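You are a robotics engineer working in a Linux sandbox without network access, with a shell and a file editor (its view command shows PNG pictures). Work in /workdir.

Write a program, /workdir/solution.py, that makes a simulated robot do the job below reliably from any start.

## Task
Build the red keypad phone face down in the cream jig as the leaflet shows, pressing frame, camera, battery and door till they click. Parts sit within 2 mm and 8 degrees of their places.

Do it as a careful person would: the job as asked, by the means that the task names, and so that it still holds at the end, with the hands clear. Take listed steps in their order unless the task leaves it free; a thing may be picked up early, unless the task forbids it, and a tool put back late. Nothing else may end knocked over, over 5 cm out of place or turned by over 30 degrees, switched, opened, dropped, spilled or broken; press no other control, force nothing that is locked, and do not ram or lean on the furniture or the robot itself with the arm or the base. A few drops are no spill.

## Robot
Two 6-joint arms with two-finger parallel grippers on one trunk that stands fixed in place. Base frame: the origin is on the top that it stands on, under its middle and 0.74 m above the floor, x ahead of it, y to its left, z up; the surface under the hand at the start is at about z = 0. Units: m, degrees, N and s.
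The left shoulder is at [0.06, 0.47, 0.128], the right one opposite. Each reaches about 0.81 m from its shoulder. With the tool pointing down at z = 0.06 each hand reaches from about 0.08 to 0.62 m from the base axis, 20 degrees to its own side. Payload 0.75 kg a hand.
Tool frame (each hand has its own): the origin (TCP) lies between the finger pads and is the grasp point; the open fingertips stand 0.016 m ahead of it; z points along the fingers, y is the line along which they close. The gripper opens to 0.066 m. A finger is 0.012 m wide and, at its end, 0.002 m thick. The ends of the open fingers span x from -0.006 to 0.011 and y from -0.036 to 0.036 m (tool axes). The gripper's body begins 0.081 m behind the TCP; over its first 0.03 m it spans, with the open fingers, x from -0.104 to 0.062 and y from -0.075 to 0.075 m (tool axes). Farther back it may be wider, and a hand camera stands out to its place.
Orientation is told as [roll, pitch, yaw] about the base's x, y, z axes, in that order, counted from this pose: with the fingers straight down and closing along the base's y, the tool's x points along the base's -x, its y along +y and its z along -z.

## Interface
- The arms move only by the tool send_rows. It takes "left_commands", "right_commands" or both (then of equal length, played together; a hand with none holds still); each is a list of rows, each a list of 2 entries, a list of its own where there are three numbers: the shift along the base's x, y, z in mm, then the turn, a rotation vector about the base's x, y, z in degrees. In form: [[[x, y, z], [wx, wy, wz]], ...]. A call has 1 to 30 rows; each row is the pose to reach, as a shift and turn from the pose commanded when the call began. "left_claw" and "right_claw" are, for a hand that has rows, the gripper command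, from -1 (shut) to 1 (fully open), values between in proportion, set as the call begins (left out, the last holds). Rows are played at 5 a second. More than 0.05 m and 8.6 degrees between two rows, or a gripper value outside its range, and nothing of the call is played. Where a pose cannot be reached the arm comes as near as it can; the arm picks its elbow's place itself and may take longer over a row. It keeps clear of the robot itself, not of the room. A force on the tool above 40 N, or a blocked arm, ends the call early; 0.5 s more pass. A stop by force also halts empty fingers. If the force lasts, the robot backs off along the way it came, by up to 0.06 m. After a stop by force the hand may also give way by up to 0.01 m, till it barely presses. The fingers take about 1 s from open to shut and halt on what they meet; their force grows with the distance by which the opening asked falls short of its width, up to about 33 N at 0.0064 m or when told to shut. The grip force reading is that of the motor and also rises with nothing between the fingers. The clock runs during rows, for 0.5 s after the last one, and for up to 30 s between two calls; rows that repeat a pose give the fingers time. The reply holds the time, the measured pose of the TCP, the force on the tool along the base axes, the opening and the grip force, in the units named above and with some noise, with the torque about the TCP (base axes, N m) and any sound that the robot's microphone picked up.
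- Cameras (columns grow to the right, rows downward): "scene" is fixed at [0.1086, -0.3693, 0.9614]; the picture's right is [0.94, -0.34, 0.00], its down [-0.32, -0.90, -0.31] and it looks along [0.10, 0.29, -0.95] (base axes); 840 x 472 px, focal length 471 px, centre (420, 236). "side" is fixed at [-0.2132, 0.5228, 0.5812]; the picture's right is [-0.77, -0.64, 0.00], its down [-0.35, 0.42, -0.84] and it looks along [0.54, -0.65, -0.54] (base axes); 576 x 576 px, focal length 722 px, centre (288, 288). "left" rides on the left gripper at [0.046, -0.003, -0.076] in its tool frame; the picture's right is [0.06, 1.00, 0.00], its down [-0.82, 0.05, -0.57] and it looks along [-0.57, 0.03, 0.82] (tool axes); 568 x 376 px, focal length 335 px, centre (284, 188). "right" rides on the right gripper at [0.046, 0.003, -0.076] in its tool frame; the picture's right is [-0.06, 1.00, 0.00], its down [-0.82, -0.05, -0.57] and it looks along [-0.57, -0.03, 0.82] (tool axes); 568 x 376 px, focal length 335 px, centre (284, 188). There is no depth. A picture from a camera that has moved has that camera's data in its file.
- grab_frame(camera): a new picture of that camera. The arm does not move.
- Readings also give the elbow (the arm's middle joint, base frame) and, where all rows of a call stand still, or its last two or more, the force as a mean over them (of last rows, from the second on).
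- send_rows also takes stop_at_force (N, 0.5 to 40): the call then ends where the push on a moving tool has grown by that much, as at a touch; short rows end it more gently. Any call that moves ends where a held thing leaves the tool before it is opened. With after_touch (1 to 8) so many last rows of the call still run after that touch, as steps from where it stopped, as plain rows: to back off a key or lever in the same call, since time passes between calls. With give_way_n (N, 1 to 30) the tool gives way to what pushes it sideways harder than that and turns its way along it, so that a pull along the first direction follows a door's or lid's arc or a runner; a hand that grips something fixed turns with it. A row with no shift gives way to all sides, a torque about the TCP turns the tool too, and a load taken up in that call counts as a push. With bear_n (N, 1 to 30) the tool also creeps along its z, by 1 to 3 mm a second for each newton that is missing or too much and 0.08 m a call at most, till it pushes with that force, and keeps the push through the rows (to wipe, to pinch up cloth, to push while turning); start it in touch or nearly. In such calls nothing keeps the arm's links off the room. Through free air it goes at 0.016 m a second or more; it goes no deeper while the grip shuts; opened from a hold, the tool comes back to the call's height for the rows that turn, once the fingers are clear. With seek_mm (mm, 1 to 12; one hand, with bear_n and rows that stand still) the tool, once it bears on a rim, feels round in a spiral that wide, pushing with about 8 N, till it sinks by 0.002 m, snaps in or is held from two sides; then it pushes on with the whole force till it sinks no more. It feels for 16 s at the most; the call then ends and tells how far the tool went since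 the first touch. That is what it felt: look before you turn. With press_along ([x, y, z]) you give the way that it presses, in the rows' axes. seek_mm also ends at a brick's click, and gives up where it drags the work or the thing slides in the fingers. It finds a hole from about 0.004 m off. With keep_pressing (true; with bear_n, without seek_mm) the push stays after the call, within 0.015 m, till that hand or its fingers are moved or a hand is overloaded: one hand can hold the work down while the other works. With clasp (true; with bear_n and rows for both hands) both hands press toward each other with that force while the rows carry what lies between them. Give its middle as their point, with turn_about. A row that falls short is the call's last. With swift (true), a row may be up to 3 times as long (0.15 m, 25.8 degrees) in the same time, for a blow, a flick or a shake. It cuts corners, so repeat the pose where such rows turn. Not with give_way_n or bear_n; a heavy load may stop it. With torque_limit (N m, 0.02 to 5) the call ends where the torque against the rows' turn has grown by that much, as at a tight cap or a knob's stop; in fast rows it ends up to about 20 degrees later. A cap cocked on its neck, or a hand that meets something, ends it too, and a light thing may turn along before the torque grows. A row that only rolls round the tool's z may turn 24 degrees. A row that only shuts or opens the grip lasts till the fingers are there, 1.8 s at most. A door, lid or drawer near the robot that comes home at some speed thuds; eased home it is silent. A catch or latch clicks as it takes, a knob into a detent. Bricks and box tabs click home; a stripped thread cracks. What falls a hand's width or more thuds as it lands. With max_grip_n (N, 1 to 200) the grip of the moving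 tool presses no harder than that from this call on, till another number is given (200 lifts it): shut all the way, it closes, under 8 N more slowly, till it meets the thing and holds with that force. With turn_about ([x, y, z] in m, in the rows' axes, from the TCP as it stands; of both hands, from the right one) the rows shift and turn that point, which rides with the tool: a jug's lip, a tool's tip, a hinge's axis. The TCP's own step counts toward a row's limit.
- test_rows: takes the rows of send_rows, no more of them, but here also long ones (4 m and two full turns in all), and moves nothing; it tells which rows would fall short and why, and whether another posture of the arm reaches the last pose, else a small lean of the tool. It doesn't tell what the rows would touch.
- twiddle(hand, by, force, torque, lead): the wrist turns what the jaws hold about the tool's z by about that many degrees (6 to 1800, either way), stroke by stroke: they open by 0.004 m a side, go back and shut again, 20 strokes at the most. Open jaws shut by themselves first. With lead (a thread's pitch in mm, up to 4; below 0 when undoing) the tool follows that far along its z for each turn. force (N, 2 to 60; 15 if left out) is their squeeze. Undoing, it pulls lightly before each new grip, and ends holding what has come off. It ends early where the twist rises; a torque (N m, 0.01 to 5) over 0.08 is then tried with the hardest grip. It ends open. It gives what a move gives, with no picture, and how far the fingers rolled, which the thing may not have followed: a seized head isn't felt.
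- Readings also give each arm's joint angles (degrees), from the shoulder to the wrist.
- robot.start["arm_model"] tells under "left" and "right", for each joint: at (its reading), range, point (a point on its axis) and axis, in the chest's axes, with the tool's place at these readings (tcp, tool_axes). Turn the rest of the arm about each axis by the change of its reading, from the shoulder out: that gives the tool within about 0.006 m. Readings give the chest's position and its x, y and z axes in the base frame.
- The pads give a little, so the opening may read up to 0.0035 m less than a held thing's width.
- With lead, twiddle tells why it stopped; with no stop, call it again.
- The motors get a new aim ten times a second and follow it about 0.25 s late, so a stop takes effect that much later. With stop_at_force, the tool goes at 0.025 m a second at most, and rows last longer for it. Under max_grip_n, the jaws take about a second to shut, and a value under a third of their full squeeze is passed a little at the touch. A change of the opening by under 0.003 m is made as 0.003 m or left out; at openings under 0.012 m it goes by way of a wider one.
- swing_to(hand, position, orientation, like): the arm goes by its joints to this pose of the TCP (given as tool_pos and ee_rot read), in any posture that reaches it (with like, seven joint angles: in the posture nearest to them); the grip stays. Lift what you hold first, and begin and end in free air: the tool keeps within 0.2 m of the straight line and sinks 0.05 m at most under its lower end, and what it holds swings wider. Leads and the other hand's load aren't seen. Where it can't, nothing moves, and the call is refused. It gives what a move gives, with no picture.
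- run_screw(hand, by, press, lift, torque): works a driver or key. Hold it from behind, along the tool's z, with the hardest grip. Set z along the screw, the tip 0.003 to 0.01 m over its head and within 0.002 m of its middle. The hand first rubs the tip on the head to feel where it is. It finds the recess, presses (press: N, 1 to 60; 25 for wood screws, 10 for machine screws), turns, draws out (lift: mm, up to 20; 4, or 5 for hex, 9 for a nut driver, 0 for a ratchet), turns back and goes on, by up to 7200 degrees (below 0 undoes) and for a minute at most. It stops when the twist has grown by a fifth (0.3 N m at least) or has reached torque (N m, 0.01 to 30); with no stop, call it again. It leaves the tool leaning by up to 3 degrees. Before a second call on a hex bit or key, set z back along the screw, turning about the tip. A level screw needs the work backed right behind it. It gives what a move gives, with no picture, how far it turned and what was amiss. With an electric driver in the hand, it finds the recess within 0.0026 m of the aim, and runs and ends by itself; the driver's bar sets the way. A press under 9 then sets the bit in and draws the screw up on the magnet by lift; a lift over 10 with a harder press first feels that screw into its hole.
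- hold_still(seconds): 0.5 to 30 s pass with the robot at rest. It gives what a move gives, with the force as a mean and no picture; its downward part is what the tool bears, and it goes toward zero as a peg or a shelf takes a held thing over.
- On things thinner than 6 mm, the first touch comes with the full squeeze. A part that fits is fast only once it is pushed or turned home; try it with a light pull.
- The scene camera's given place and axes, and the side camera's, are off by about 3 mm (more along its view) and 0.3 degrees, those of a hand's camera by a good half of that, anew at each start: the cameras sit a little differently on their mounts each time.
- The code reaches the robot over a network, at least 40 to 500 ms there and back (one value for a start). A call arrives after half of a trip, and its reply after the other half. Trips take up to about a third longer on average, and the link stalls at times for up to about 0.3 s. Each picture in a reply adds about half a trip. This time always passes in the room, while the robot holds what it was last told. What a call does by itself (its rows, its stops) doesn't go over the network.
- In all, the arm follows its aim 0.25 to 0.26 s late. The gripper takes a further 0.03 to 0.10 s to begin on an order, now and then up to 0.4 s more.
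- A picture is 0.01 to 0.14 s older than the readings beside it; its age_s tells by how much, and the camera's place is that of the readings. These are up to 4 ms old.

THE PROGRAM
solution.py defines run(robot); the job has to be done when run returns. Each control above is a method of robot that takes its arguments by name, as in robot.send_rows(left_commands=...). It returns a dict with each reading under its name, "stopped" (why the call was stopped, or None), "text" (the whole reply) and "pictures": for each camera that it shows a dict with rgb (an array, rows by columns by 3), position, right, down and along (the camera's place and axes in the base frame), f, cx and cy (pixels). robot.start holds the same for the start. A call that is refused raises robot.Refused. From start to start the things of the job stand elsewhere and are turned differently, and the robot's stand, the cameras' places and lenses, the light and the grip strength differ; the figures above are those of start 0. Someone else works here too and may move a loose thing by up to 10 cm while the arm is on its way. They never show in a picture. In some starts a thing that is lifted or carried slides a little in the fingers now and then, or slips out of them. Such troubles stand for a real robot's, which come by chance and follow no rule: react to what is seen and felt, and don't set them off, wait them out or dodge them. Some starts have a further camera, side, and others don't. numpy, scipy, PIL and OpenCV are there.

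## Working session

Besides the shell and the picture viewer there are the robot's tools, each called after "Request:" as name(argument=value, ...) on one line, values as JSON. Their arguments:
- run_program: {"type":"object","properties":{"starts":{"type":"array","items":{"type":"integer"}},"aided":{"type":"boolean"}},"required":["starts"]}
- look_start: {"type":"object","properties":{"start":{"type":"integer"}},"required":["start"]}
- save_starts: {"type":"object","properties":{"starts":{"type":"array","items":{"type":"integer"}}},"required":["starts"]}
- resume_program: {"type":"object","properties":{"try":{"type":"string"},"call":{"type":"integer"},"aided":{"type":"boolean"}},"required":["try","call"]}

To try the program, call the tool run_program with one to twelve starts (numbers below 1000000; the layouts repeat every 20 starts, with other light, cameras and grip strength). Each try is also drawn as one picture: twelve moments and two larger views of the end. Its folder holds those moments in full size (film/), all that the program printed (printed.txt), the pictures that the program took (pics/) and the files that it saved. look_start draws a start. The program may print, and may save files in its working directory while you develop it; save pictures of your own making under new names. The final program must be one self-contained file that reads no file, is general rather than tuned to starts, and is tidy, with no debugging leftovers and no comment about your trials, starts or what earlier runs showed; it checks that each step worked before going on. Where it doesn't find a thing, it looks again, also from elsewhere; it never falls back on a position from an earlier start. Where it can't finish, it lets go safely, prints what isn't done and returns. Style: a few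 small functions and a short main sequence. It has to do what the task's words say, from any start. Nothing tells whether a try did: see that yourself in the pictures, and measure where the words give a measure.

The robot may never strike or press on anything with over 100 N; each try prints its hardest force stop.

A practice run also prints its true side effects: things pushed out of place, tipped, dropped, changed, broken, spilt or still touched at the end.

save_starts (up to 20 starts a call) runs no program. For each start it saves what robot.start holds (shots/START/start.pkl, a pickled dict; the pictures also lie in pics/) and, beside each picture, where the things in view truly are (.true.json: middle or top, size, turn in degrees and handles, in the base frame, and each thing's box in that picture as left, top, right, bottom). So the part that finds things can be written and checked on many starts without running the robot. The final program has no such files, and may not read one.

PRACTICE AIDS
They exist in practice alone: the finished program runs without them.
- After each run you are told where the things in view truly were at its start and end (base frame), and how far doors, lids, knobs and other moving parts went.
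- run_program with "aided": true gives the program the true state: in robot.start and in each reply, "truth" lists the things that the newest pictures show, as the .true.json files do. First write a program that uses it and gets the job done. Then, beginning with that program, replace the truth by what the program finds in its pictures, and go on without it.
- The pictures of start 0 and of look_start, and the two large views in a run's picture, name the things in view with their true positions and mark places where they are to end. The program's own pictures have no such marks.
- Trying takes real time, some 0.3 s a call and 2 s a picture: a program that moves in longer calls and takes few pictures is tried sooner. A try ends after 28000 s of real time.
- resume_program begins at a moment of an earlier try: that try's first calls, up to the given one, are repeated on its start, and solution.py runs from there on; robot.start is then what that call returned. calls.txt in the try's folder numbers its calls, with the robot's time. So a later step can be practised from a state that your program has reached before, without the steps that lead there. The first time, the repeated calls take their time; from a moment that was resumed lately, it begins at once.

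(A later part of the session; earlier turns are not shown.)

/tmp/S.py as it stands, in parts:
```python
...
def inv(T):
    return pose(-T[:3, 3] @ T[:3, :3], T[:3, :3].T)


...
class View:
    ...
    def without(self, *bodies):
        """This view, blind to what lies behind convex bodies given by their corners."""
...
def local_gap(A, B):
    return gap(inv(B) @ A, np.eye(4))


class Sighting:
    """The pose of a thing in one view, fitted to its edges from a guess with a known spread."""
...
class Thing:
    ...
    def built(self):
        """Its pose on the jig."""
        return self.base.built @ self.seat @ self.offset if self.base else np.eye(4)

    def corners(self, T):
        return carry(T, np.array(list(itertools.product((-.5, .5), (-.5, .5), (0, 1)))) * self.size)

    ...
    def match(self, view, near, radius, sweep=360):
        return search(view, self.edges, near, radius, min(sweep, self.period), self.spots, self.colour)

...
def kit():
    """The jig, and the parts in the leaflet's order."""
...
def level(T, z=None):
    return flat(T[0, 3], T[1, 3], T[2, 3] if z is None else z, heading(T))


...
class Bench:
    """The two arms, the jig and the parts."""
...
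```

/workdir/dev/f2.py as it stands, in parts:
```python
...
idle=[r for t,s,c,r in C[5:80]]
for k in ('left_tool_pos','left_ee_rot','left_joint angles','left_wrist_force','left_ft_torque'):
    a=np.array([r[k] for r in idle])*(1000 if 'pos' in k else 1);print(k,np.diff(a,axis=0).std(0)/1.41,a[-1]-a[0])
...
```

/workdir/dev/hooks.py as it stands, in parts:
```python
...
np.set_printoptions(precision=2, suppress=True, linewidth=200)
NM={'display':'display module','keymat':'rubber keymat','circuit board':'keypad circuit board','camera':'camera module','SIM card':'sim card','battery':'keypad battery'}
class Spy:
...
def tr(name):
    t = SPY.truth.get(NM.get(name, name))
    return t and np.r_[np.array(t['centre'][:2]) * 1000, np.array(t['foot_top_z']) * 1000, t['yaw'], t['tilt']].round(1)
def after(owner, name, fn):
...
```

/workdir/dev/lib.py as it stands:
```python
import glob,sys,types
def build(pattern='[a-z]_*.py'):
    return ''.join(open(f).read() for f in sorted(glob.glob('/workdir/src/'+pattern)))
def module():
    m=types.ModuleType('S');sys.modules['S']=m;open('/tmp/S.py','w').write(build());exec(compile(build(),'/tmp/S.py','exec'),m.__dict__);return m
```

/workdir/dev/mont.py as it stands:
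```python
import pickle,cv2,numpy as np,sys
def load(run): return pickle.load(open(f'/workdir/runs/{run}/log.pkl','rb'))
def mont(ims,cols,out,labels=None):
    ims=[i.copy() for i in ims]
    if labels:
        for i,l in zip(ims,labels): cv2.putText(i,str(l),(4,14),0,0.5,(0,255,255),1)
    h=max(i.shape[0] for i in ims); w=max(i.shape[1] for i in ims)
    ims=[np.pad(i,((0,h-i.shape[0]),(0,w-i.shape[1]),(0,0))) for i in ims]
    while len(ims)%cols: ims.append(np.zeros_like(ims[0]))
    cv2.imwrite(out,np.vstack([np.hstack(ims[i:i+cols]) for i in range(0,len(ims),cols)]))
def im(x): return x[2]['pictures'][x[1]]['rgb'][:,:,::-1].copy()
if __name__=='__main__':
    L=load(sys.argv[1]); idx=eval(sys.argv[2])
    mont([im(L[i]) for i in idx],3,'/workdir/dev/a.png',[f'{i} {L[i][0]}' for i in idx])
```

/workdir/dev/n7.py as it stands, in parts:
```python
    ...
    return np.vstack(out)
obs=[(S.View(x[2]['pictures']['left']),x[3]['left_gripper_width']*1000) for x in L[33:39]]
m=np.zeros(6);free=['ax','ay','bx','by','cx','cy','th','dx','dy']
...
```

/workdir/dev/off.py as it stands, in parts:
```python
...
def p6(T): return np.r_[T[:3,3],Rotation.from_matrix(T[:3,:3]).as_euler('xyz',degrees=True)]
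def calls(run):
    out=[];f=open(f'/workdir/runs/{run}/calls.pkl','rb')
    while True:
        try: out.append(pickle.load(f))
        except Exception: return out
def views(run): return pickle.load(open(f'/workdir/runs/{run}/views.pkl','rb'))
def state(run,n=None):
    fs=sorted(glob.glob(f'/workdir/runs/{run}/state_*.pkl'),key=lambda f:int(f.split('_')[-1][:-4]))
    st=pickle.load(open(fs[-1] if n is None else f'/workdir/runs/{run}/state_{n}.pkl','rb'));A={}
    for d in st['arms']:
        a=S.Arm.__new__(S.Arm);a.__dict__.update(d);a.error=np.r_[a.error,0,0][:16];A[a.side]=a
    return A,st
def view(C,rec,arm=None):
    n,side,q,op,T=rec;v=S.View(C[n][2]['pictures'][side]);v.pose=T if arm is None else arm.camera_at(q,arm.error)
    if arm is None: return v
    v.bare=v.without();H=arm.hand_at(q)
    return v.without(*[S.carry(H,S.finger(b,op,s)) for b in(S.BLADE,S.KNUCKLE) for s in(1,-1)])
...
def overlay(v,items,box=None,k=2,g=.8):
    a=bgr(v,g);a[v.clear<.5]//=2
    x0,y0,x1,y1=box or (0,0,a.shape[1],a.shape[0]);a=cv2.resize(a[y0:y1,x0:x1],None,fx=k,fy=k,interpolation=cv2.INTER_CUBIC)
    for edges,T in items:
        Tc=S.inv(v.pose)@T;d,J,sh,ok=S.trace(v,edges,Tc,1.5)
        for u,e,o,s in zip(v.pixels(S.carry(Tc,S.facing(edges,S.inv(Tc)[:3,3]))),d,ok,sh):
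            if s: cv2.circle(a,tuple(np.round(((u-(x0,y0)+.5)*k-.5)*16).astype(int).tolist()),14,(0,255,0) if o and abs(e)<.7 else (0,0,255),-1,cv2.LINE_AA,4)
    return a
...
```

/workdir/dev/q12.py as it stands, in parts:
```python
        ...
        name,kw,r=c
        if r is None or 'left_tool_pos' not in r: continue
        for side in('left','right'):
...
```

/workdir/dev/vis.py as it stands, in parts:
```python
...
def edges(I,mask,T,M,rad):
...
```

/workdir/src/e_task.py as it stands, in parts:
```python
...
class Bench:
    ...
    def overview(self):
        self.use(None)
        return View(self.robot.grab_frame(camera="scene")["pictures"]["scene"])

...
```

```bash
cd /workdir; sed -n '/FIT.*camera/,/FIT.*motor/p' runs/056_start69/printed.txt | cut -c1-190; echo; sed -n '/FIT.*camera/,/FIT.*loudsp/p' runs/056_start66/printed.txt | cut -c1-190 | grep -v settle; echo;  sed -n '/FIT.*frame/,/FIT.*camera/p' runs/056_start83/printed.txt | cut -c1-190
```

```text
FIT #378 t683 camera
   rec #380 vibration motor 1.00 [ 195.43 -198.63   16.43    0.37    0.02  -57.62]
   rec #383 vibration motor 0.86 [ 194.18 -199.08   14.85    0.01   -0.12  -57.62]
   tri 0.75 [ 194.87 -199.92   17.18    1.53   -0.52  -57.62]
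 located #383 vibration motor right [ 194.87 -199.92   17.18  -57.62] true [ 196. -195.   16.   19.  -57.    0.]
   settle True 3 calls [-0.26  0.23  0.3   0.02 -0.06  0.17]
 picked #388 width 8.6 force 16.4 hold [  0.27  -0.    -0.31   0.    -6.02 180.  ]
   aim #390 0.75 hold [ -0.16  -0.03  -0.24  -0.    -6.01 180.  ] on seat [ 2.56 -2.58  7.99 -0.04 -0.77  0.25] base [ 0.1  -0.24 -0.16] true [269.  48.  29.  32. -88.   1.]
   settle True 2 calls [-0.5  -0.96 -1.2   0.1   0.12  0.16]
   settle True 2 calls [-0.33  0.19 -1.23  0.19  0.34  0.01]
   aim #395 0.75 hold [  2.07  -0.11  -0.45  -0.01  -6.   180.  ] on seat [-2.28  0.08  2.53 -0.22 -0.19 -0.04] base [ 0.22 -0.29 -0.09] true [272.  53.  23.  27. -63.   1.]
   settle True 3 calls [-0.41  0.37 -0.5   0.06  0.21  0.05]
   settle True 4 calls [-0.26 -0.04 -0.32 -0.    0.14  0.08]
   aim #404 0.56 hold [ -6.63  -0.03   0.48   0.01  -5.99 180.  ] on seat [ 9.06  0.09  2.99  0.04 -0.12  0.05] base [ 0.31 -0.32 -0.09] true [272.  51.  23.  30. -60.  19.]
   settle True 2 calls [-0.29  0.25 -0.05  0.05  0.03 -0.13]
   settle True 5 calls [-0.24 -0.27  0.34  0.02 -0.02  0.09]
   aim #413 0.38 hold [ -6.49  -0.04   0.46  -0.    -6.   180.  ] on seat [ 0.27  0.14  3.49 -0.03  0.01  0.11] base [ 0.29 -0.34 -0.1 ] true [272.  59.  23.  30. -60.  19.]
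 inspect #418 miss inf 0.22 0.42 [0. 0. 0.] true [272.  60.  23.  27. -61.   0.]
   rec #420 vibration motor 0.97 [266.66  56.76  21.76   0.36  -0.32 -89.36]
   rec #423 vibration motor 1.00 [268.87  55.37  25.25   0.42  -0.22 -89.36]
   tri 0.92 [268.9   55.54  24.87   1.06  -1.13 -89.34]
 located #423 vibration motor right [268.9   55.54  24.87 -89.34] true [272.  60.  23.  27. -61.   0.]
   settle True 1 calls [ 0.59  0.36 -0.42 -0.13  0.1   0.42]
 picked #430 width 9.0 force 11.2 hold [  0.7   -0.     0.01   0.   -11.57 180.  ]
   aim #432 0.88 hold [  1.15  -0.04  -0.07  -0.02 -11.57 180.  ] on seat [-0.54  0.59 13.82 -0.06 -0.07  0.23] base [ 0.4  -0.2  -0.15] true [273.  52.  34.  37. -59.   0.]
   settle True 2 calls [-0.48 -0.52 -1.39  0.08  0.27  0.13]
   settle True 5 calls [-0.19  0.06  0.39  0.01  0.33  0.04]
   aim #440 0.88 hold [  1.13  -0.04  -0.05  -0.05 -11.57 180.  ] on seat [ 0.14  0.32  5.01 -0.09 -0.24  0.  ] base [ 0.43 -0.28 -0.12] true [272.  51.  25.  29. -60.   1.]
 inspect #445 miss 0.35 0.75 0.64 [-0.35  0.1   0.  ] true [272.  51.  21.  25. -59.   0.]
   settle True 4 calls [-0.07 -0.19 -0.44 -0.1   0.13  0.32]
 press #454 height 0.16 F 3
 inspect #456 miss 0.50 0.58 0.58 [ 0.5   0.04 -0.  ] true [272.  50.  21.  25. -59.   0.]
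FIT #456 t810 vibration motor

FIT #419 t711 camera
   rec #421 vibration motor 1.00 [ 234.22 -277.9    15.37    0.18   -0.01  -93.81]
   rec #424 vibration motor 0.83 [ 233.7  -278.49   16.72    0.06    0.14  -93.81]
   tri 0.83 [ 233.76 -278.12   15.91    1.21    1.08  -93.78]
 located #424 vibration motor right [ 233.76 -278.12   15.91  -93.78] true [ 234. -280.   16.   19.  -94.    0.]
 picked #427 width 8.8 force 19.4 hold [ -0.84   0.     0.28   0.    -0.05 180.  ]
   aim #429 0.75 hold [ -1.06   0.02   0.27   0.02  -0.05 180.  ] on seat [ 0.72 -3.04 10.33 -0.14 -0.4   0.08] base [ 0.46 -0.27  0.19] true [219.   0.  32.  35. -90.   1.]
   aim #440 0.75 hold [  -1.07    0.01    0.27    0.03   -0.05 -180.  ] on seat [ 0.22  0.14  3.9  -0.01  0.02  0.  ] base [ 0.41 -0.33  0.19] true [222.   0.  25.  29. -90.   0.]
 inspect #444 miss 0.17 0.56 0.56 [ 0.17 -0.04  0.  ] true [222.   0.  21.  25. -90.   0.]
 press #450 height 0.15 F 3
 inspect #452 miss 0.22 0.64 0.61 [0.22 0.19 0.  ] true [222.   0.  21.  25. -90.   0.]
FIT #452 t765 vibration motor
   rec #454 loudspeaker 1.00 [ 238.04 -222.96   15.15    0.19    0.08  -93.81]
   rec #457 loudspeaker 0.96 [ 238.12 -222.98   15.23    0.09    0.64  -93.81]
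   tri 0.98 [ 238.12 -222.91   15.06    0.13    0.95  -93.77]
 located #457 loudspeaker right [ 238.12 -222.91   15.06  -93.77] true [ 238. -225.   16.   21.  -94.    0.]
 picked #463 width 17.2 force 7.1 hold [  0.28  -0.     0.33   0.     0.05 180.  ]
   aim #465 0.67 hold [  -0.04   -0.02    0.42   -0.      0.07 -180.  ] on seat [ 2.63 -2.4   9.79 -0.09 -0.76  0.29] base [ 0.38 -0.4   0.24] true [198.  -2.  32.  37. -90.   1.]
   aim #472 0.88 hold [  -0.17   -0.04    0.51    0.01    0.1  -180.  ] on seat [ 0.46 -0.14  3.16  0.02  0.09  0.26] base [ 0.39 -0.39  0.26] true [ 200.    0.   25.   30. -102.    0.]
   aim #474 0.88 hold [  -0.2    -0.05    0.59    0.02    0.13 -180.  ] on seat [ 0.07 -0.01  3.21  0.06  0.19  0.26] base [ 0.4  -0.39  0.27] true [ 200.    1.   25.   30. -102.    0.]
 inspect #478 miss 0.27 0.58 0.58 [ 0.27 -0.13  0.  ] true [ 200.    1.   21.   26. -102.    0.]
 press #489 height -0.33 F 3
 inspect #491 miss 0.75 0.56 0.54 [ 0.75 -0.38  0.  ] true [ 200.    0.   21.   26. -102.    0.]
FIT #491 t827 loudspeaker

FIT #349 t614 middle frame
   rec #351 camera 0.73 [ 147.7  -368.45   15.01   16.44   -9.83  -74.13]
   REFUSED send_rows row 1 steps farther than a row can; nothing moved
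Setback with the camera: row 1 steps farther than a row can; nothing moved
   rec #357 camera 0.89 [ 153.63 -369.16   24.82    8.57    1.84  -97.45]
   rec #362 camera 0.91 [ 147.17 -367.62   18.24    0.14    0.07  -98.82]
   tri 0.64 [ 147.34 -367.49   16.91    3.24    0.47  -98.55]
 located #362 camera right [ 147.34 -367.49   16.91  -98.55] true [ 148. -366.   16.   22.  -97.    0.]
   settle True 9 calls [ 0.7  -0.06  0.04 -0.08 -0.3  -0.19]
 picked #373 width 7.9 force 21.7 hold [ -0.49  -0.    -0.75   0.    17.78 180.  ]
   aim #375 0.96 hold [  -0.43    0.06   -0.74    0.05   17.78 -180.  ] on seat [ 0.36 -3.24 11.97 -0.15 -0.48  0.14] base [ 0.58 -0.17 -0.06] true [ 257. -133.   33.   39.  -90.    1.]
   settle True 1 calls [ 0.85  0.39 -0.89  0.13  0.27  0.34]
   settle True 3 calls [ 0.49  0.09 -0.57  0.07 -0.05  0.29]
   aim #380 0.92 hold [  -0.55    0.1    -0.78    0.08   17.78 -180.  ] on seat [-0.35  0.06  3.42 -0.17  0.05  0.19] base [ 0.52 -0.19  0.01] true [ 260. -132.   24.   30.  -90.    0.]
 inspect #385 miss 0.20 0.55 0.55 [-0.2   0.08  0.12] true [ 260. -132.   23.   28.  -90.    0.]
   settle True 2 calls [-0.73 -0.5   0.69  0.14  0.06  0.27]
   ! #390 send_rows None ['heard: snap']
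 press #392 height -0.54 F 3
 inspect #394 miss 0.20 0.68 0.68 [-0.04 -0.06 -1.83] true [ 260. -132.   21.   27.  -90.    0.]
FIT #394 t692 camera
```

```bash
cd /workdir/dev; python - <<'E'
from off import *
C=calls('056_start68')
ims=[]
for i,(n,kw,r) in enumerate(C):
    if 256<i<376 and r:
        T={t['name']:t for t in r.get('truth') or []}
        f=lambda k: k in T and (np.round(np.array(T[k]['centre'])*1000).tolist(),np.round(np.array(T[k]['foot_top_z'])*1000).tolist(),T[k]['yaw'],T[k]['tilt'])
        if n=='grab_frame':
            print(i,'board',f('keypad circuit board'),'frame',f('middle frame'))
            for k,p in r['pictures'].items():
                a=np.ascontiguousarray(np.asarray(p['rgb'])[:,:,::-1]);cv2.putText(a,str(i),(10,25),0,.8,(0,255,255),2);ims.append(a)
        elif i<292: print('   ',i,n,{k:v for k,v in kw.items() if 'claw' in k or 'grip' in k},r['left_tool_pos'],r['left_ee_rot'],r['left_gripper_width'],r['left_grasp_force'],[l for l in r['text'].split('\n') if 'heard' in l])
ims=ims[:9]
cv2.imwrite('/tmp/m.png',np.vstack([np.hstack(ims[i:i+3]) for i in (0,3,6)]))
E
```

```text
    257 send_rows {} [0.2645, -0.0823, 0.0525] [-0.3, -12.3, -92.0] 0.0205 0.1 []
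    258 send_rows {'left_claw': 0.47878787878787876} [0.2642, -0.0821, 0.0515] [-0.4, -12.2, -91.9] 0.0488 0.2 []
    259 send_rows {} [0.2666, -0.0875, 0.0815] [0.7, -14.2, -92.1] 0.0488 0.0 []
    260 swing_to {} [0.2664, -0.0865, 0.0788] [0.7, -14.0, -92.1] 0.0488 0.1 []
    261 send_rows {} [0.2624, -0.0864, 0.0557] [-0.3, -6.5, -92.1] 0.0488 0.0 []
    262 send_rows {'left_claw': 1.0} [0.2623, -0.0862, 0.0549] [-0.4, -6.4, -92.1] 0.0658 0.1 []
263 board ([302.0, -42.0, 13.0], [3.0, 22.0], -83.0, 15) frame ([351.0, -65.0, 5.0], [0.0, 9.0], 100.0, 0)
    264 send_rows {'left_claw': 1.0} [0.24, -0.053, 0.0524] [1.9, 2.3, -46.6] 0.0658 0.1 []
265 board ([302.0, -42.0, 13.0], [3.0, 22.0], -83.0, 15) frame ([351.0, -65.0, 5.0], [0.0, 9.0], 100.0, 0)
    266 send_rows {'left_claw': 0.7818181818181817} [0.3071, -0.0331, 0.0474] [0.0, -12.6, -84.4] 0.0598 0.1 []
    267 swing_to {} [0.3071, -0.0328, 0.0466] [0.0, -12.5, -84.4] 0.0598 0.2 []
268 board ([302.0, -42.0, 13.0], [3.0, 22.0], -83.0, 15) frame ([351.0, -65.0, 5.0], [0.0, 9.0], 100.0, 0)
269 board ([302.0, -42.0, 13.0], [3.0, 22.0], -83.0, 15) frame ([351.0, -65.0, 5.0], [0.0, 9.0], 100.0, 0)
    270 send_rows {'left_claw': 0.509090909090909} [0.3073, -0.0323, 0.0442] [-0.2, -12.3, -84.3] 0.0513 0.0 []
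    271 send_rows {} [0.3108, -0.0338, 0.028] [-14.9, -9.4, -81.1] 0.0513 0.0 []
    272 send_rows {} [0.312, -0.0355, 0.0275] [-14.8, -9.6, -81.1] 0.0513 0.1 []
    273 send_rows {} [0.3099, -0.0355, 0.0276] [-15.0, -9.5, -81.1] 0.0513 0.0 []
    274 send_rows {} [0.3116, -0.0344, 0.0278] [-15.0, -9.4, -81.0] 0.0513 0.1 []
    275 send_rows {} [0.3117, -0.0356, 0.0273] [-14.9, -9.7, -81.0] 0.0515 0.0 []
    276 send_rows {} [0.3108, -0.0355, 0.0276] [-15.0, -9.5, -81.0] 0.0513 0.0 []
    277 send_rows {} [0.3105, -0.0366, 0.0271] [-14.9, -9.8, -80.9] 0.0513 0.0 []
    278 send_rows {} [0.3106, -0.0371, 0.0266] [-14.9, -10.0, -81.1] 0.0513 0.0 []
    279 send_rows {} [0.3091, -0.0354, 0.0263] [-15.1, -9.6, -81.2] 0.0513 0.0 []
    280 send_rows {} [0.3108, -0.038, 0.026] [-15.0, -10.1, -81.1] 0.0515 0.1 []
    281 send_rows {} [0.3104, -0.0365, 0.0262] [-15.1, -9.7, -81.2] 0.0513 0.0 []
    282 send_rows {} [0.3093, -0.0349, 0.0264] [-15.2, -9.5, -81.2] 0.0513 0.0 []
    283 send_rows {} [0.3106, -0.0369, 0.0262] [-15.0, -9.8, -81.2] 0.0515 0.0 []
    284 send_rows {} [0.3099, -0.0359, 0.0264] [-15.1, -9.7, -81.1] 0.0513 0.1 []
    285 send_rows {'max_grip_n': 9, 'left_claw': -1.0} [0.3101, -0.0364, 0.0267] [-14.8, -9.9, -80.9] 0.0 23.0 []
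    286 send_rows {'left_claw': 0.47878787878787876} [0.3092, -0.0375, 0.0283] [-14.9, -10.1, -81.0] 0.0484 0.1 []
    287 send_rows {} [0.31, -0.0376, 0.0632] [-14.6, -10.0, -81.0] 0.0484 0.0 []
    288 swing_to {} [0.3103, -0.0378, 0.0653] [-14.6, -10.1, -81.1] 0.0484 0.0 []
    289 send_rows {'left_claw': 1.0} [0.2781, -0.0172, 0.0527] [1.9, 2.2, -39.6] 0.0656 0.0 []
290 board ([323.0, -47.0, 4.0], [0.0, 9.0], -83.0, 8) frame ([369.0, -72.0, 5.0], [0.0, 9.0], 97.0, 0)
    291 send_rows {'left_claw': 0.7818181818181817} [0.326, -0.0354, 0.0433] [-0.6, -11.8, -84.4] 0.0594 0.1 []
293 board ([323.0, -47.0, 4.0], [0.0, 9.0], -83.0, 8) frame ([369.0, -72.0, 5.0], [0.0, 9.0], 97.0, 0)
295 board ([323.0, -47.0, 4.0], [0.0, 9.0], -83.0, 8) frame ([369.0, -72.0, 5.0], [0.0, 9.0], 97.0, 0)
348 board ([318.0, 6.0, 4.0], [0.0, 8.0], -82.0, 6) frame ([369.0, -17.0, 5.0], [0.0, 9.0], 100.0, 0)
351 board ([318.0, 6.0, 4.0], [0.0, 8.0], -82.0, 6) frame ([369.0, -17.0, 5.0], [0.0, 9.0], 100.0, 0)
353 board ([318.0, 6.0, 4.0], [0.0, 8.0], -82.0, 6) frame ([369.0, -17.0, 5.0], [0.0, 9.0], 100.0, 0)
356 board ([318.0, 6.0, 4.0], [0.0, 8.0], -82.0, 6) frame ([369.0, -17.0, 5.0], [0.0, 9.0], 100.0, 0)
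357 board ([318.0, 6.0, 4.0], [0.0, 8.0], -82.0, 6) frame ([369.0, -17.0, 5.0], [0.0, 9.0], 100.0, 0)
368 board ([317.0, 6.0, 4.0], [0.0, 8.0], -80.0, 6) frame ([366.0, -16.0, 5.0], [0.0, 9.0], 99.0, 0)
371 board ([317.0, 6.0, 4.0], [0.0, 8.0], -80.0, 6) frame ([366.0, -16.0, 5.0], [0.0, 9.0], 99.0, 0)
373 board ([317.0, 6.0, 4.0], [0.0, 8.0], -80.0, 6) frame ([366.0, -16.0, 5.0], [0.0, 9.0], 99.0, 0)
```

View /tmp/m.png

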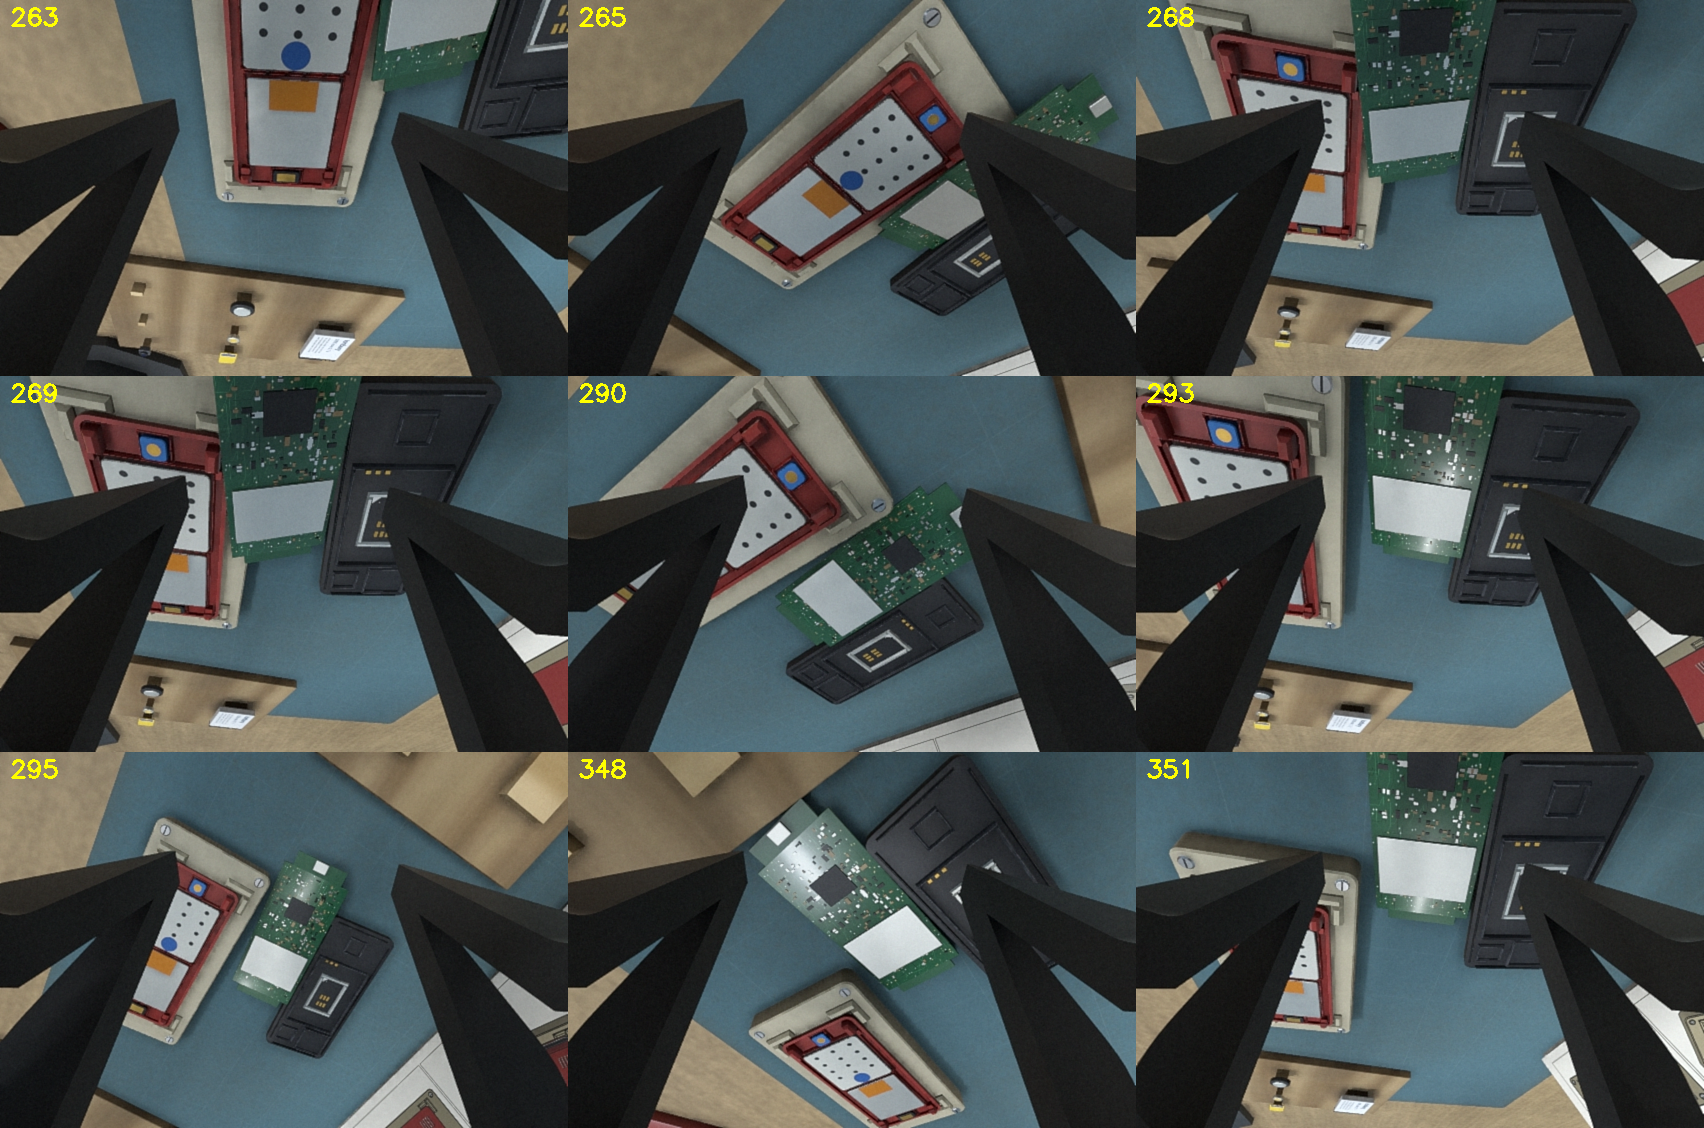

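```bash
cd /workdir/dev; grep -h "^survey" ../runs/056*/printed.txt ../runs/047*/printed.txt | sort | uniq -c; python - <<'E'
from off import *
import os
for run in sorted(glob.glob('/workdir/runs/056*'))+sorted(glob.glob('/workdir/runs/047*')):
    run=os.path.basename(run)
    fs=sorted(int(f.split('_')[-1][:-4]) for f in glob.glob(f'/workdir/runs/{run}/state_*.pkl'))
    A,st=state(run,fs[3])
    C=calls(run)[:fs[3]+40]
    T={}
    for n,kw,r in C:
        for t in (r or {}).get('truth') or []: T[t['name']]=t
    o=[]
    for k,nm in ((7,'middle frame'),(13,'battery door')):
        P=st['things'][k][0]
        o.append((None if P is None else p6(P)[[0,1,2,5]].round(0).tolist(), (np.array(T[nm]['centre'][:2])*1000).round(0).tolist(),T[nm]['yaw']))
    print(run,o)
E
```

```text
     24 survey []
056_start60 [([229.0, -356.0, 16.0, 177.0], [235.0, -363.0], 177.0), ([390.0, 32.0, 0.0, 2.0], [435.0, -4.0], 3.0)]
056_start61 [([111.0, 85.0, 0.0, 160.0], [109.0, 86.0], 160.0), ([384.0, 28.0, 0.0, -60.0], [383.0, 28.0], -61.0)]
056_start64 [([361.0, -80.0, 16.0, 152.0], [368.0, -73.0], 152.0), ([177.0, -44.0, 0.0, -99.0], [174.0, -36.0], -96.0)]
056_start65 [([348.0, 45.0, 16.0, -90.0], [353.0, 44.0], -89.0), ([441.0, 46.0, 0.0, -108.0], [441.0, 45.0], -107.0)]
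056_start66 [([299.0, -78.0, 16.0, -108.0], [302.0, -76.0], -108.0), ([396.0, -4.0, 0.0, -87.0], [394.0, -5.0], -87.0)]
056_start67 [([346.0, -3.0, 16.0, -107.0], [343.0, 4.0], -106.0), ([436.0, 17.0, 0.0, -90.0], [429.0, 21.0], -89.0)]
056_start68 [([335.0, -70.0, 16.0, 98.0], [348.0, -65.0], 99.0), ([87.0, -110.0, 0.0, -65.0], [91.0, -108.0], -65.0)]
056_start69 [([351.0, 30.0, 16.0, -76.0], [358.0, 38.0], -76.0), ([434.0, 6.0, 0.0, -88.0], [435.0, 10.0], -90.0)]
056_start70 [([169.0, 42.0, 16.0, 38.0], [167.0, 38.0], 37.0), ([348.0, 24.0, 16.0, -93.0], [348.0, 20.0], -93.0)]
056_start71 [([147.0, -167.0, 16.0, 123.0], [154.0, -162.0], 123.0), ([346.0, -106.0, 0.0, 135.0], [352.0, -101.0], 136.0)]
056_start72 [([302.0, -88.0, 16.0, -98.0], [306.0, -81.0], -97.0), ([380.0, -92.0, 0.0, -89.0], [378.0, -86.0], -88.0)]
056_start83 [([106.0, -125.0, 16.0, 134.0], [103.0, -123.0], 133.0), ([442.0, -54.0, 0.0, -116.0], [436.0, -49.0], -118.0)]
047_start47 [([335.0, -3.0, 16.0, -105.0], [343.0, 4.0], -106.0), ([422.0, 15.0, 16.0, -88.0], [429.0, 21.0], -89.0)]
047_start48 [([341.0, -64.0, 16.0, 99.0], [348.0, -65.0], 99.0), ([88.0, -107.0, 16.0, -64.0], [91.0, -108.0], -65.0)]
047_start49 [([362.0, 32.0, 16.0, -76.0], [358.0, 38.0], -76.0), ([444.0, 9.0, 0.0, -88.0], [435.0, 10.0], -90.0)]
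047_start50 [([162.0, 34.0, 16.0, 37.0], [166.0, 38.0], 37.0), ([346.0, 12.0, 0.0, -93.0], [348.0, 21.0], -93.0)]
047_start52 [([303.0, -84.0, 16.0, -95.0], [306.0, -81.0], -97.0), ([380.0, -88.0, 0.0, -87.0], [378.0, -86.0], -88.0)]
047_start54 [([122.0, -151.0, 0.0, 99.0], [127.0, -154.0], 99.0), ([359.0, 26.0, 0.0, -65.0], [364.0, 23.0], -65.0)]
047_start55 [([122.0, -201.0, 16.0, -80.0], [123.0, -199.0], -81.0), ([375.0, 17.0, 0.0, -15.0], [377.0, 17.0], -13.0)]
047_start56 [([350.0, -11.0, 16.0, -99.0], [357.0, -20.0], -99.0), ([453.0, -33.0, 0.0, 71.0], [451.0, -35.0], 72.0)]
047_start57 [([150.0, -135.0, 16.0, 120.0], [89.0, -148.0], 113.0), ([406.0, 4.0, 0.0, 104.0], [407.0, -3.0], 105.0)]
047_start58 [([103.0, -90.0, 0.0, 148.0], [104.0, -97.0], 148.0), ([411.0, -121.0, 0.0, -108.0], [411.0, -127.0], -109.0)]
047_start62 [([181.0, -26.0, 0.0, -104.0], [182.0, -22.0], 76.0), ([365.0, 10.0, 0.0, 81.0], [367.0, 13.0], 82.0)]
047_start63 [([102.0, -125.0, 0.0, 132.0], [103.0, -123.0], 133.0), ([435.0, -50.0, 0.0, -119.0], [436.0, -49.0], -118.0)]
```

```bash
cd /workdir; sed -n '/RECHECK.*micro/,/FIT.*board/p' runs/056_start72/printed.txt | cut -c1-170 | grep -v "settle\|tri "; sed -n '/FIT.*loudsp/,/FIT.*SIM/p' runs/056_start70/printed.txt | cut -c1-170 | grep -v "tri "
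```

```text
RECHECK #245 microphone
   rec #249 circuit board 0.91 [339.29 105.19  16.59   0.36   0.07 -91.78]
   rec #252 circuit board 0.93 [339.03 105.03  16.57   0.3    0.24 -91.69]
 located #252 circuit board left [339.03 105.03  16.56 -91.7 ] true [337. 108.  16.  19. -92.   0.]
 picked #260 width 42.3 force 8.5 hold [-0.85  0.   -0.11  0.   11.93  0.  ]
   ! #261 send_rows stopped in row 8 (left hand): the held thing left the tool; the commanded pose is now the measured one ['stopped in row 8 (left hand): the held thing 
Setback with the circuit board: stopped in row 8 (left hand): the held thing left the tool; the commanded pose is now the measured one
   rec #266 circuit board None None
   rec #274 circuit board 0.64 [299.2   -7.82   8.92   0.35  -0.49 -99.44]
   rec #277 circuit board 0.68 [298.87  -9.31   8.8    0.46  -0.61 -99.25]
   rec #279 circuit board None None
   rec #284 circuit board 0.66 [299.12  -8.75   9.27   0.99  -0.16 -99.05]
   rec #287 circuit board 0.73 [299.07  -9.31   8.69   0.46  -0.79 -99.33]
 located #287 circuit board left [299.07  -9.24   8.81 -99.24] true [ 296.   -6.    8.   12. -100.    1.]
Setback with the circuit board: the fingers do not get round it
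   rec #297 circuit board 0.62 [299.47  -8.88   8.71   0.78  -0.66 -99.45]
   rec #300 circuit board 0.70 [299.16  -9.54   9.37   0.48  -0.65 -99.29]
 located #300 circuit board left [299.18  -9.5    9.37 -99.35] true [ 296.   -6.    8.   12. -100.    1.]
   rec #303 battery door 0.71 [381.34 -89.98  -0.66  -0.19   0.02 -88.34]
   drag [-14.8    2.44] 12 [-17.8    2.84  -0.14]
 shoved #323 circuit board [280.72  -4.69   9.37 -99.35]
   rec #325 circuit board 0.67 [281.21  -4.98   8.56   1.18  -0.37 -98.77]
   rec #328 circuit board 0.63 [281.04  -5.85   8.43   0.94  -0.55 -98.63]
 located #328 circuit board left [281.06  -5.7    8.63 -98.7 ] true [278.  -2.   8.  12. -99.   1.]
Setback with the circuit board: the fingers do not get round it
   rec #339 circuit board 0.74 [281.18  -5.25   8.82   1.28  -0.47 -98.5 ]
   rec #342 circuit board 0.63 [280.59  -5.48   8.9    0.71  -0.28 -98.4 ]
 located #342 circuit board left [280.6   -5.47   8.89 -98.4 ] true [278.  -2.   8.  12. -99.   1.]
   rec #345 battery door 0.72 [381.77 -89.91  -0.87  -0.46   0.02 -88.11]
   drag [ 9.32 11.75] 11 [10.57 12.67 -0.56]
 shoved #364 circuit board [291.85   9.33   8.89 -98.4 ]
   rec #366 circuit board 0.69 [ 291.84    8.48    8.      0.42   -0.32 -100.61]
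   rec #369 circuit board 0.70 [ 291.58    8.04    8.54    0.18   -0.01 -100.34]
 located #369 circuit board left [ 291.58    8.05    8.5  -100.41] true [ 289.   12.    8.   11. -101.    0.]
Setback with the circuit board: the fingers do not get round it
   rec #380 circuit board 0.70 [ 291.31    8.78    8.13    0.4    -0.33 -100.1 ]
   rec #383 circuit board 0.70 [291.07   8.37   8.16   0.3   -0.12 -99.76]
 located #383 circuit board left [291.09   8.41   8.21 -99.87] true [ 288.   12.    8.   11. -100.    0.]
   rec #386 battery door 0.73 [381.55 -89.46  -1.02  -0.16   0.11 -88.21]
   drag [-14.08  -5.16] 12 [-17.74  -4.71  -1.36]
 shoved #405 circuit board [272.52   4.76   8.21 -99.87]
   rec #407 circuit board None None
   rec #411 circuit board 0.71 [276.01   4.17   5.54  -0.44   5.25 -99.33]
   rec #414 circuit board 0.78 [275.85   3.98   6.23  -0.48   5.41 -99.14]
 located #414 circuit board left [275.86   3.99   6.22 -99.22] true [274.   8.   0.  14. -99.   6.]
 picked #421 width 42.3 force 7.7 hold [ 2.72 -0.    4.46  0.   11.34  0.  ]
   aim #423 0.89 hold [ 2.11  0.04  3.77  0.21 11.32  0.43] on seat [-1.39 -1.13 13.19  0.21  0.24  0.1 ] base [ 0.48 -0.38 -0.07] true [209. -89.  30.  34. -90.   0.]
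   aim #432 0.84 hold [ 2.18  0.05  3.69  0.13 11.37  0.42] on seat [ 0.47 -0.2   7.88 -0.02  0.05 -0.04] base [ 0.48 -0.38 -0.07] true [209. -90.  25.  29. -90.   0.]
   aim #435 0.87 hold [ 2.16  0.03  3.72  0.25 11.4   0.44] on seat [ 0.12 -0.09  6.46  0.16 -0.12  0.02] base [ 0.48 -0.38 -0.07] true [210. -90.  24.  27. -90.   0.]
 inspect #440 miss 1.22 0.77 0.77 [-1.22 -0.07  0.11] true [210. -90.  17.  20. -90.   0.]
   drag [ 0.07 -1.22] 11 [ 0.16 -0.68 -0.02]
 press #461 height -0.30 F 3
 inspect #463 miss 1.90 0.78 0.77 [-1.9  -0.05  0.09] true [210. -89.  17.  20. -90.   0.]
 press #472 height 0.05 F 3
 inspect #474 miss 2.08 0.79 0.80 [-2.08 -0.1  -0.09] true [210. -89.  17.  20. -90.   0.]
   drag [ 0.11 -2.08] 11 [-0.3  -1.72 -0.02]
 press #493 height 0.02 F 3
 inspect #495 miss 0.59 0.82 0.82 [-0.59 -0.11 -0.06] true [210. -91.  17.  20. -90.   0.]
 press #502 height -0.15 F 3
 inspect #504 miss 2.24 0.82 0.83 [-2.24 -0.06  0.03] true [210. -89.  17.  20. -90.   0.]
   drag [ 0.07 -2.24] 11 [-0.15 -1.97 -0.01]
 press #522 height -0.20 F 3
 inspect #524 miss 1.53 0.82 0.82 [-1.53 -0.11  0.03] true [209. -90.  17.  20. -90.   0.]
 press #531 height -0.27 F 3
 inspect #533 miss 2.13 0.78 0.78 [-2.13 -0.06  0.14] true [209. -89.  17.  20. -90.   0.]
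   rec #535 circuit board 0.64 [213.98 -91.73  19.91  -1.83   1.67 -90.28]
   rec #538 circuit board 0.83 [212.84 -92.06  18.68   0.19   0.86 -89.68]
 located #538 circuit board left [212.96 -91.93  18.93 -89.94] true [209. -89.  17.  20. -90.   0.]
Setback with the circuit board: the fingers missed it
 inspect #555 miss 2.16 0.77 0.77 [-2.16 -0.16  0.18] true [209. -89.  17.  20. -90.   0.]
   drag [ 0.17 -2.16] 11 [ 0.09 -1.84  0.01]
 press #575 height -0.37 F 3
 inspect #577 miss 0.73 0.83 0.83 [-0.73 -0.09 -0.08] true [210. -91.  17.  20. -90.   0.]
 press #590 height -0.19 F 3
 inspect #592 miss 1.09 0.74 0.74 [-1.09 -0.03  0.1 ] true [210. -90.  17.  20. -90.   0.]
FIT #592 t1332 circuit board
FIT #447 t719 loudspeaker
   rec #449 SIM card 1.00 [ 304.07 -228.72   16.49   -0.28   -0.02  -89.59]
   rec #452 SIM card 1.00 [ 303.89 -228.55   17.01   -0.16   -0.83  -89.63]
 located #452 SIM card right [ 303.88 -228.56   17.    -89.7 ] true [ 301. -231.   16.   17.  -89.    0.]
   settle True 3 calls [-0.36 -0.33  0.12 -0.05  0.08 -0.22]
 picked #457 width 14.3 force 7.1 hold [  0.22  -0.     0.87   0.     0.01 180.  ]
   ! #458 send_rows stopped in row 9 (right hand): the held thing left the tool; the commanded pose is now the measured one ['stopped in row 9 (right hand): the held thin
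Setback with the SIM card: stopped in row 9 (right hand): the held thing left the tool; the commanded pose is now the measured one
   rec #463 SIM card 0.81 [259.53  23.27  15.78  -8.71  12.13 172.68]
   rec #466 SIM card None None
   rec #468 SIM card None None
   rec #476 SIM card 0.67 [ 302.39  -72.89   -1.61    0.28    3.44 -176.81]
   rec #479 SIM card 0.67 [ 301.66  -71.94    1.19    0.07   -0.56 -178.95]
 located #479 SIM card right [ 301.68  -71.92    1.09 -178.98] true [ 297.  -74.    0.    1. -179.  180.]
Setback with the SIM card: the arm does not follow
   rec #488 SIM card 0.67 [ 302.15  -71.32   -0.18    0.68    0.28 -178.93]
   rec #491 SIM card 0.67 [ 301.45  -71.8     1.39    0.71   -0.31 -179.  ]
 located #491 SIM card right [ 301.63  -71.83    0.8  -178.87] true [ 297.  -74.    0.    1. -179.  180.]
   settle True 1 calls [-0.48  0.48  0.49 -0.13  0.08  0.12]
   drag [14.41  4.17] 15 [17.05  3.32  0.34]
 shoved #515 SIM card [ 318.1   -68.64    0.8  -178.87]
   rec #517 SIM card 0.74 [ 319.99  -68.01    2.05   -0.14    1.01 -177.8 ]
   rec #520 SIM card 0.67 [ 319.48  -68.25    1.16   -0.08    0.07 -178.03]
 located #520 SIM card right [ 319.47  -68.23    1.2  -177.97] true [ 315.  -71.    0.    1. -178.  180.]
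   settle True 2 calls [ 0.68 -0.06 -0.04 -0.07  0.08  0.01]
   settle True 2 calls [ 0.19 -0.27  0.53 -0.18 -0.32  0.01]
Setback with the SIM card: it lay upside down
   rec #550 SIM card 1.00 [199.25  14.89   0.17   0.1    0.28  16.26]
   rec #553 SIM card 1.00 [198.84  14.92   0.29   0.22  -0.54  16.08]
 located #553 SIM card right [198.88  14.92   0.35  16.13] true [194.  12.   0.   1.  17.   0.]
   settle True 4 calls [-0.18 -0.78  0.81 -0.14  0.1   0.04]
 picked #563 width 14.7 force 3.9 hold [ -0.37   0.    -0.09   0.    -0.06 180.  ]
   aim #565 0.94 hold [ -0.27   0.04  -0.06   0.     0.15 179.85] on seat [ 1.57  0.66  9.46 -0.05  0.45 -0.18] base [ 0.26 -0.28  0.01] true [260.   8.  31.  32. -90.   
   settle True 2 calls [-0.26  0.6  -0.    0.22  0.01 -0.28]
   settle True 4 calls [-0.02 -0.15  0.5   0.09 -0.02 -0.08]
   aim #572 0.88 hold [ -0.3    0.02   0.     0.02   0.08 179.82] on seat [-0.31  0.35  2.64 -0.09 -0.12 -0.12] base [ 0.38 -0.32 -0.  ] true [260.  10.  24.  25. -90.   
 inspect #576 miss 0.39 1.00 1.00 [-0.37  0.36 -0.14] true [260.  10.  21.  22. -90.   0.]
   settle True 1 calls [-0.16 -0.39  0.85  0.03  0.05 -0.38]
 press #582 height -0.35 F 3
 inspect #584 miss 0.16 1.00 1.00 [-0.05  0.15 -0.05] true [260.   9.  21.  22. -90.   0.]
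FIT #584 t986 SIM card
```

```bash
cd /workdir/dev; cat > st1.py <<'E'
import re,glob,numpy as np,collections,sys
np.set_printoptions(precision=2,suppress=True,linewidth=200)
seat={'front housing':(0,0),'display':(22,0),'keymat':(-22,0),'microphone':(-49,0),'earpiece':(49,0),'circuit board':(0,0),'middle frame':(0,0),'camera':(42,0),'vibration motor':(-41,12),'loudspeaker':(-41,-9),'SIM card':(0,0),'battery':(0,0),'battery door':(0,0)}
D=collections.defaultdict(list)
for pat in sys.argv[1:]:
  for f in sorted(glob.glob(f'../runs/{pat}*/printed.txt')):
    pend=[];H=None
    for l in open(f):
        m=re.match(r' inspect #\d+ miss (\S+) \S+ \S+ \[(.*?)\] true \[(.*?)\]',l)
        if m and m[1]!='inf': pend.append((np.array(m[2].split(),float),np.array(m[3].split(),float),float(m[1])))
        if l.startswith('RECHECK'): pend=[]
        if l.startswith('FIT'):
            name=' '.join(l.split()[3:])
            if H is None: H=np.round(pend[-1][1][:2]/10)*10
            for e,t,ms in pend:
                if t[5]<2 and ms<4: D[name].append([e[0],e[1],-(t[1]-H[1])-seat[name][0],t[0]-H[0]-seat[name][1],ms])
            pend=[]
for k,v in D.items():
    v=np.array(v);print('%-16s n%3d est'%(k,len(v)),v[:,:2].mean(0),v[:,:2].std(0),'true',v[:,2:4].mean(0),v[:,2:4].std(0),'range x',v[:,2].min(),v[:,2].max(),'err sd',(v[:,:2]-v[:,2:4]).std(0),'miss>.9: %.2f'%(v[:,4]>.9).mean())
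v=np.array(D['circuit board']);print(v[np.argsort(v[:,0])][:,[0,2]].T)
E
python st1.py 045 047 056
```

```text
front housing    n 65 est [-0.04  0.01] [0.33 0.18] true [-0.03  0.  ] [0.25 0.  ] range x -2.0 -0.0 err sd [0.25 0.18] miss>.9: 0.02
display          n 64 est [-0.01 -0.04] [0.28 0.22] true [-0.3  -0.19] [0.72 0.39] range x -1.0 1.0 err sd [0.69 0.32] miss>.9: 0.00
keymat           n 64 est [ 0.11 -0.05] [0.2  0.15] true [-0.34 -0.31] [0.64 0.46] range x -1.0 1.0 err sd [0.55 0.39] miss>.9: 0.00
microphone       n 55 est [ 0.24 -0.06] [0.22 0.2 ] true [ 0.4  -0.27] [0.53 0.52] range x -1.0 1.0 err sd [0.38 0.4 ] miss>.9: 0.02
earpiece         n 64 est [ 0.29 -0.03] [0.27 0.22] true [ 0.48 -0.34] [0.5  0.47] range x 0.0 1.0 err sd [0.36 0.36] miss>.9: 0.00
circuit board    n 98 est [-0.78 -0.11] [0.79 0.09] true [ 0.18 -0.31] [0.54 0.58] range x -1.0 1.0 err sd [0.65 0.54] miss>.9: 0.54
middle frame     n 60 est [-0.   -0.01] [0.4  0.17] true [0.05 0.  ] [0.28 0.  ] range x -1.0 1.0 err sd [0.41 0.17] miss>.9: 0.03
camera           n 56 est [0.17 0.02] [0.24 0.13] true [ 0.11 -0.09] [0.36 0.39] range x -1.0 1.0 err sd [0.28 0.36] miss>.9: 0.05
vibration motor  n 56 est [ 0.11 -0.04] [0.26 0.23] true [ 0.5  -0.32] [0.5 0.5] range x 0.0 1.0 err sd [0.34 0.41] miss>.9: 0.00
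loudspeaker      n 56 est [ 0.36 -0.08] [0.29 0.22] true [ 0.48 -0.46] [0.5 0.5] range x 0.0 1.0 err sd [0.34 0.36] miss>.9: 0.02
SIM card         n 56 est [-0.15  0.01] [0.32 0.25] true [ 0.29 -0.23] [0.52 0.5 ] range x -1.0 1.0 err sd [0.32 0.34] miss>.9: 0.02
battery          n 56 est [-0.28  0.  ] [0.12 0.1 ] true [ 0.2  -0.07] [0.44 0.26] range x -1.0 1.0 err sd [0.37 0.23] miss>.9: 0.00
battery door     n 56 est [-0.44 -0.05] [0.41 0.13] true [ 0.02 -0.05] [0.3  0.23] range x -1.0 1.0 err sd [0.47 0.23] miss>.9: 0.14
[[-2.24 -2.16 -2.13 -2.08 -1.98 -1.9  -1.76 -1.71 -1.71 -1.64 -1.64 -1.58 -1.57 -1.53 -1.48 -1.45 -1.4  -1.4  -1.34 -1.34 -1.32 -1.31 -1.29 -1.29 -1.24 -1.22 -1.19 -1.19 -1.18 -1.18 -1.16 -1.16
  -1.15 -1.14 -1.11 -1.11 -1.09 -1.09 -1.09 -1.09 -1.07 -1.05 -1.03 -1.02 -1.02 -0.94 -0.93 -0.9  -0.89 -0.88 -0.86 -0.85 -0.81 -0.8  -0.78 -0.78 -0.77 -0.75 -0.75 -0.74 -0.73 -0.68 -0.67 -0.64
  -0.59 -0.59 -0.58 -0.56 -0.55 -0.54 -0.54 -0.52 -0.5  -0.49 -0.48 -0.46 -0.45 -0.45 -0.44 -0.43 -0.39 -0.38 -0.34 -0.08 -0.04  0.05  0.21  0.68  0.69  0.87  0.89  0.89  0.99  1.05  1.05  1.11
   1.14  1.41]
 [-1.   -1.   -1.   -1.   -1.   -1.   -0.   -0.   -0.   -0.   -0.   -0.   -0.   -0.   -0.   -0.   -0.   -0.   -0.   -0.   -0.   -0.   -0.   -0.   -0.   -0.   -0.   -0.   -0.   -0.   -0.   -0.
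  -0.   -0.   -0.   -0.   -0.   -0.   -0.   -0.   -0.   -0.   -0.   -0.   -0.    1.   -0.   -0.   -0.   -0.   -0.   -0.   -0.   -0.   -0.   -0.   -0.   -0.    1.   -0.    1.    1.    1.   -0.
  -0.    1.    1.   -0.    1.   -0.    1.   -0.    1.   -0.    1.    1.    1.   -0.    1.   -0.    1.    1.   -0.    1.    1.   -1.   -0.   -0.    1.   -0.   -0.    1.    1.    1.    1.    1.
   1.   -0.  ]]
```

```bash
cd /workdir/dev; cat > b1.py <<'E'
from off import *
import re,sys
def bench(run,stn):
    A,st=state(run,stn);b=S.Bench.__new__(S.Bench);b.jig,b.parts=S.kit();b.arms=list(A.values());b.busy=A[st['busy']]
    for t,(T,B) in zip([b.jig]+b.parts,st['things']):
        t.pose=T
        if t.base and B is not None: t.fitted,t.offset=True,S.level(S.inv(t.base.built@t.seat)@B,0)
    return b,A
if __name__=='__main__':
    ims=[]
    for run,stn,n in (('056_start72',235,533),):
        fs=sorted(int(f.split('_')[-1][:-4]) for f in glob.glob(f'/workdir/runs/{run}/state_*.pkl'));stn=fs[4]
        b,A=bench(run,stn);C=calls(run);rec=[r for r in views(run) if r[0]==n][0];arm=b.busy=A[rec[1]];v=view(C,rec,arm);p=b.parts[5]
        seat=arm.jig@p.base.built@p.seat;seat=b.seat(v.without(p.corners(seat)),p)
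        for sz in (.5,3):
            s=S.Sighting(v,p.edges,seat,(2,2,sz,1.5,1.5,4),(6,4,3,2,1.5));print(S.local_gap(s.pose,seat),s.score)
        J=seat@S.inv(p.built);print(S.local_gap(J,arm.jig),p6(p.base.built))
        ims.append(overlay(v,[(p.edges,s.pose),(b.jig.edges,J),(b.parts[0].edges[:200],J@p.base.built)],(100,0,470,376),3))
    cv2.imwrite('/tmp/m.png',np.hstack(ims))
E
python b1.py
```

```text
[-1.92 -0.05  1.41  0.37  1.27  0.14] 0.7833333333333333
[-2.01 -0.06  1.58  0.3   1.35  0.13] 0.7916666666666666
[ 0.1   0.12 -0.17  0.03  0.05  0.03] [ 0.27 -0.38  0.    0.    0.    0.  ]
```

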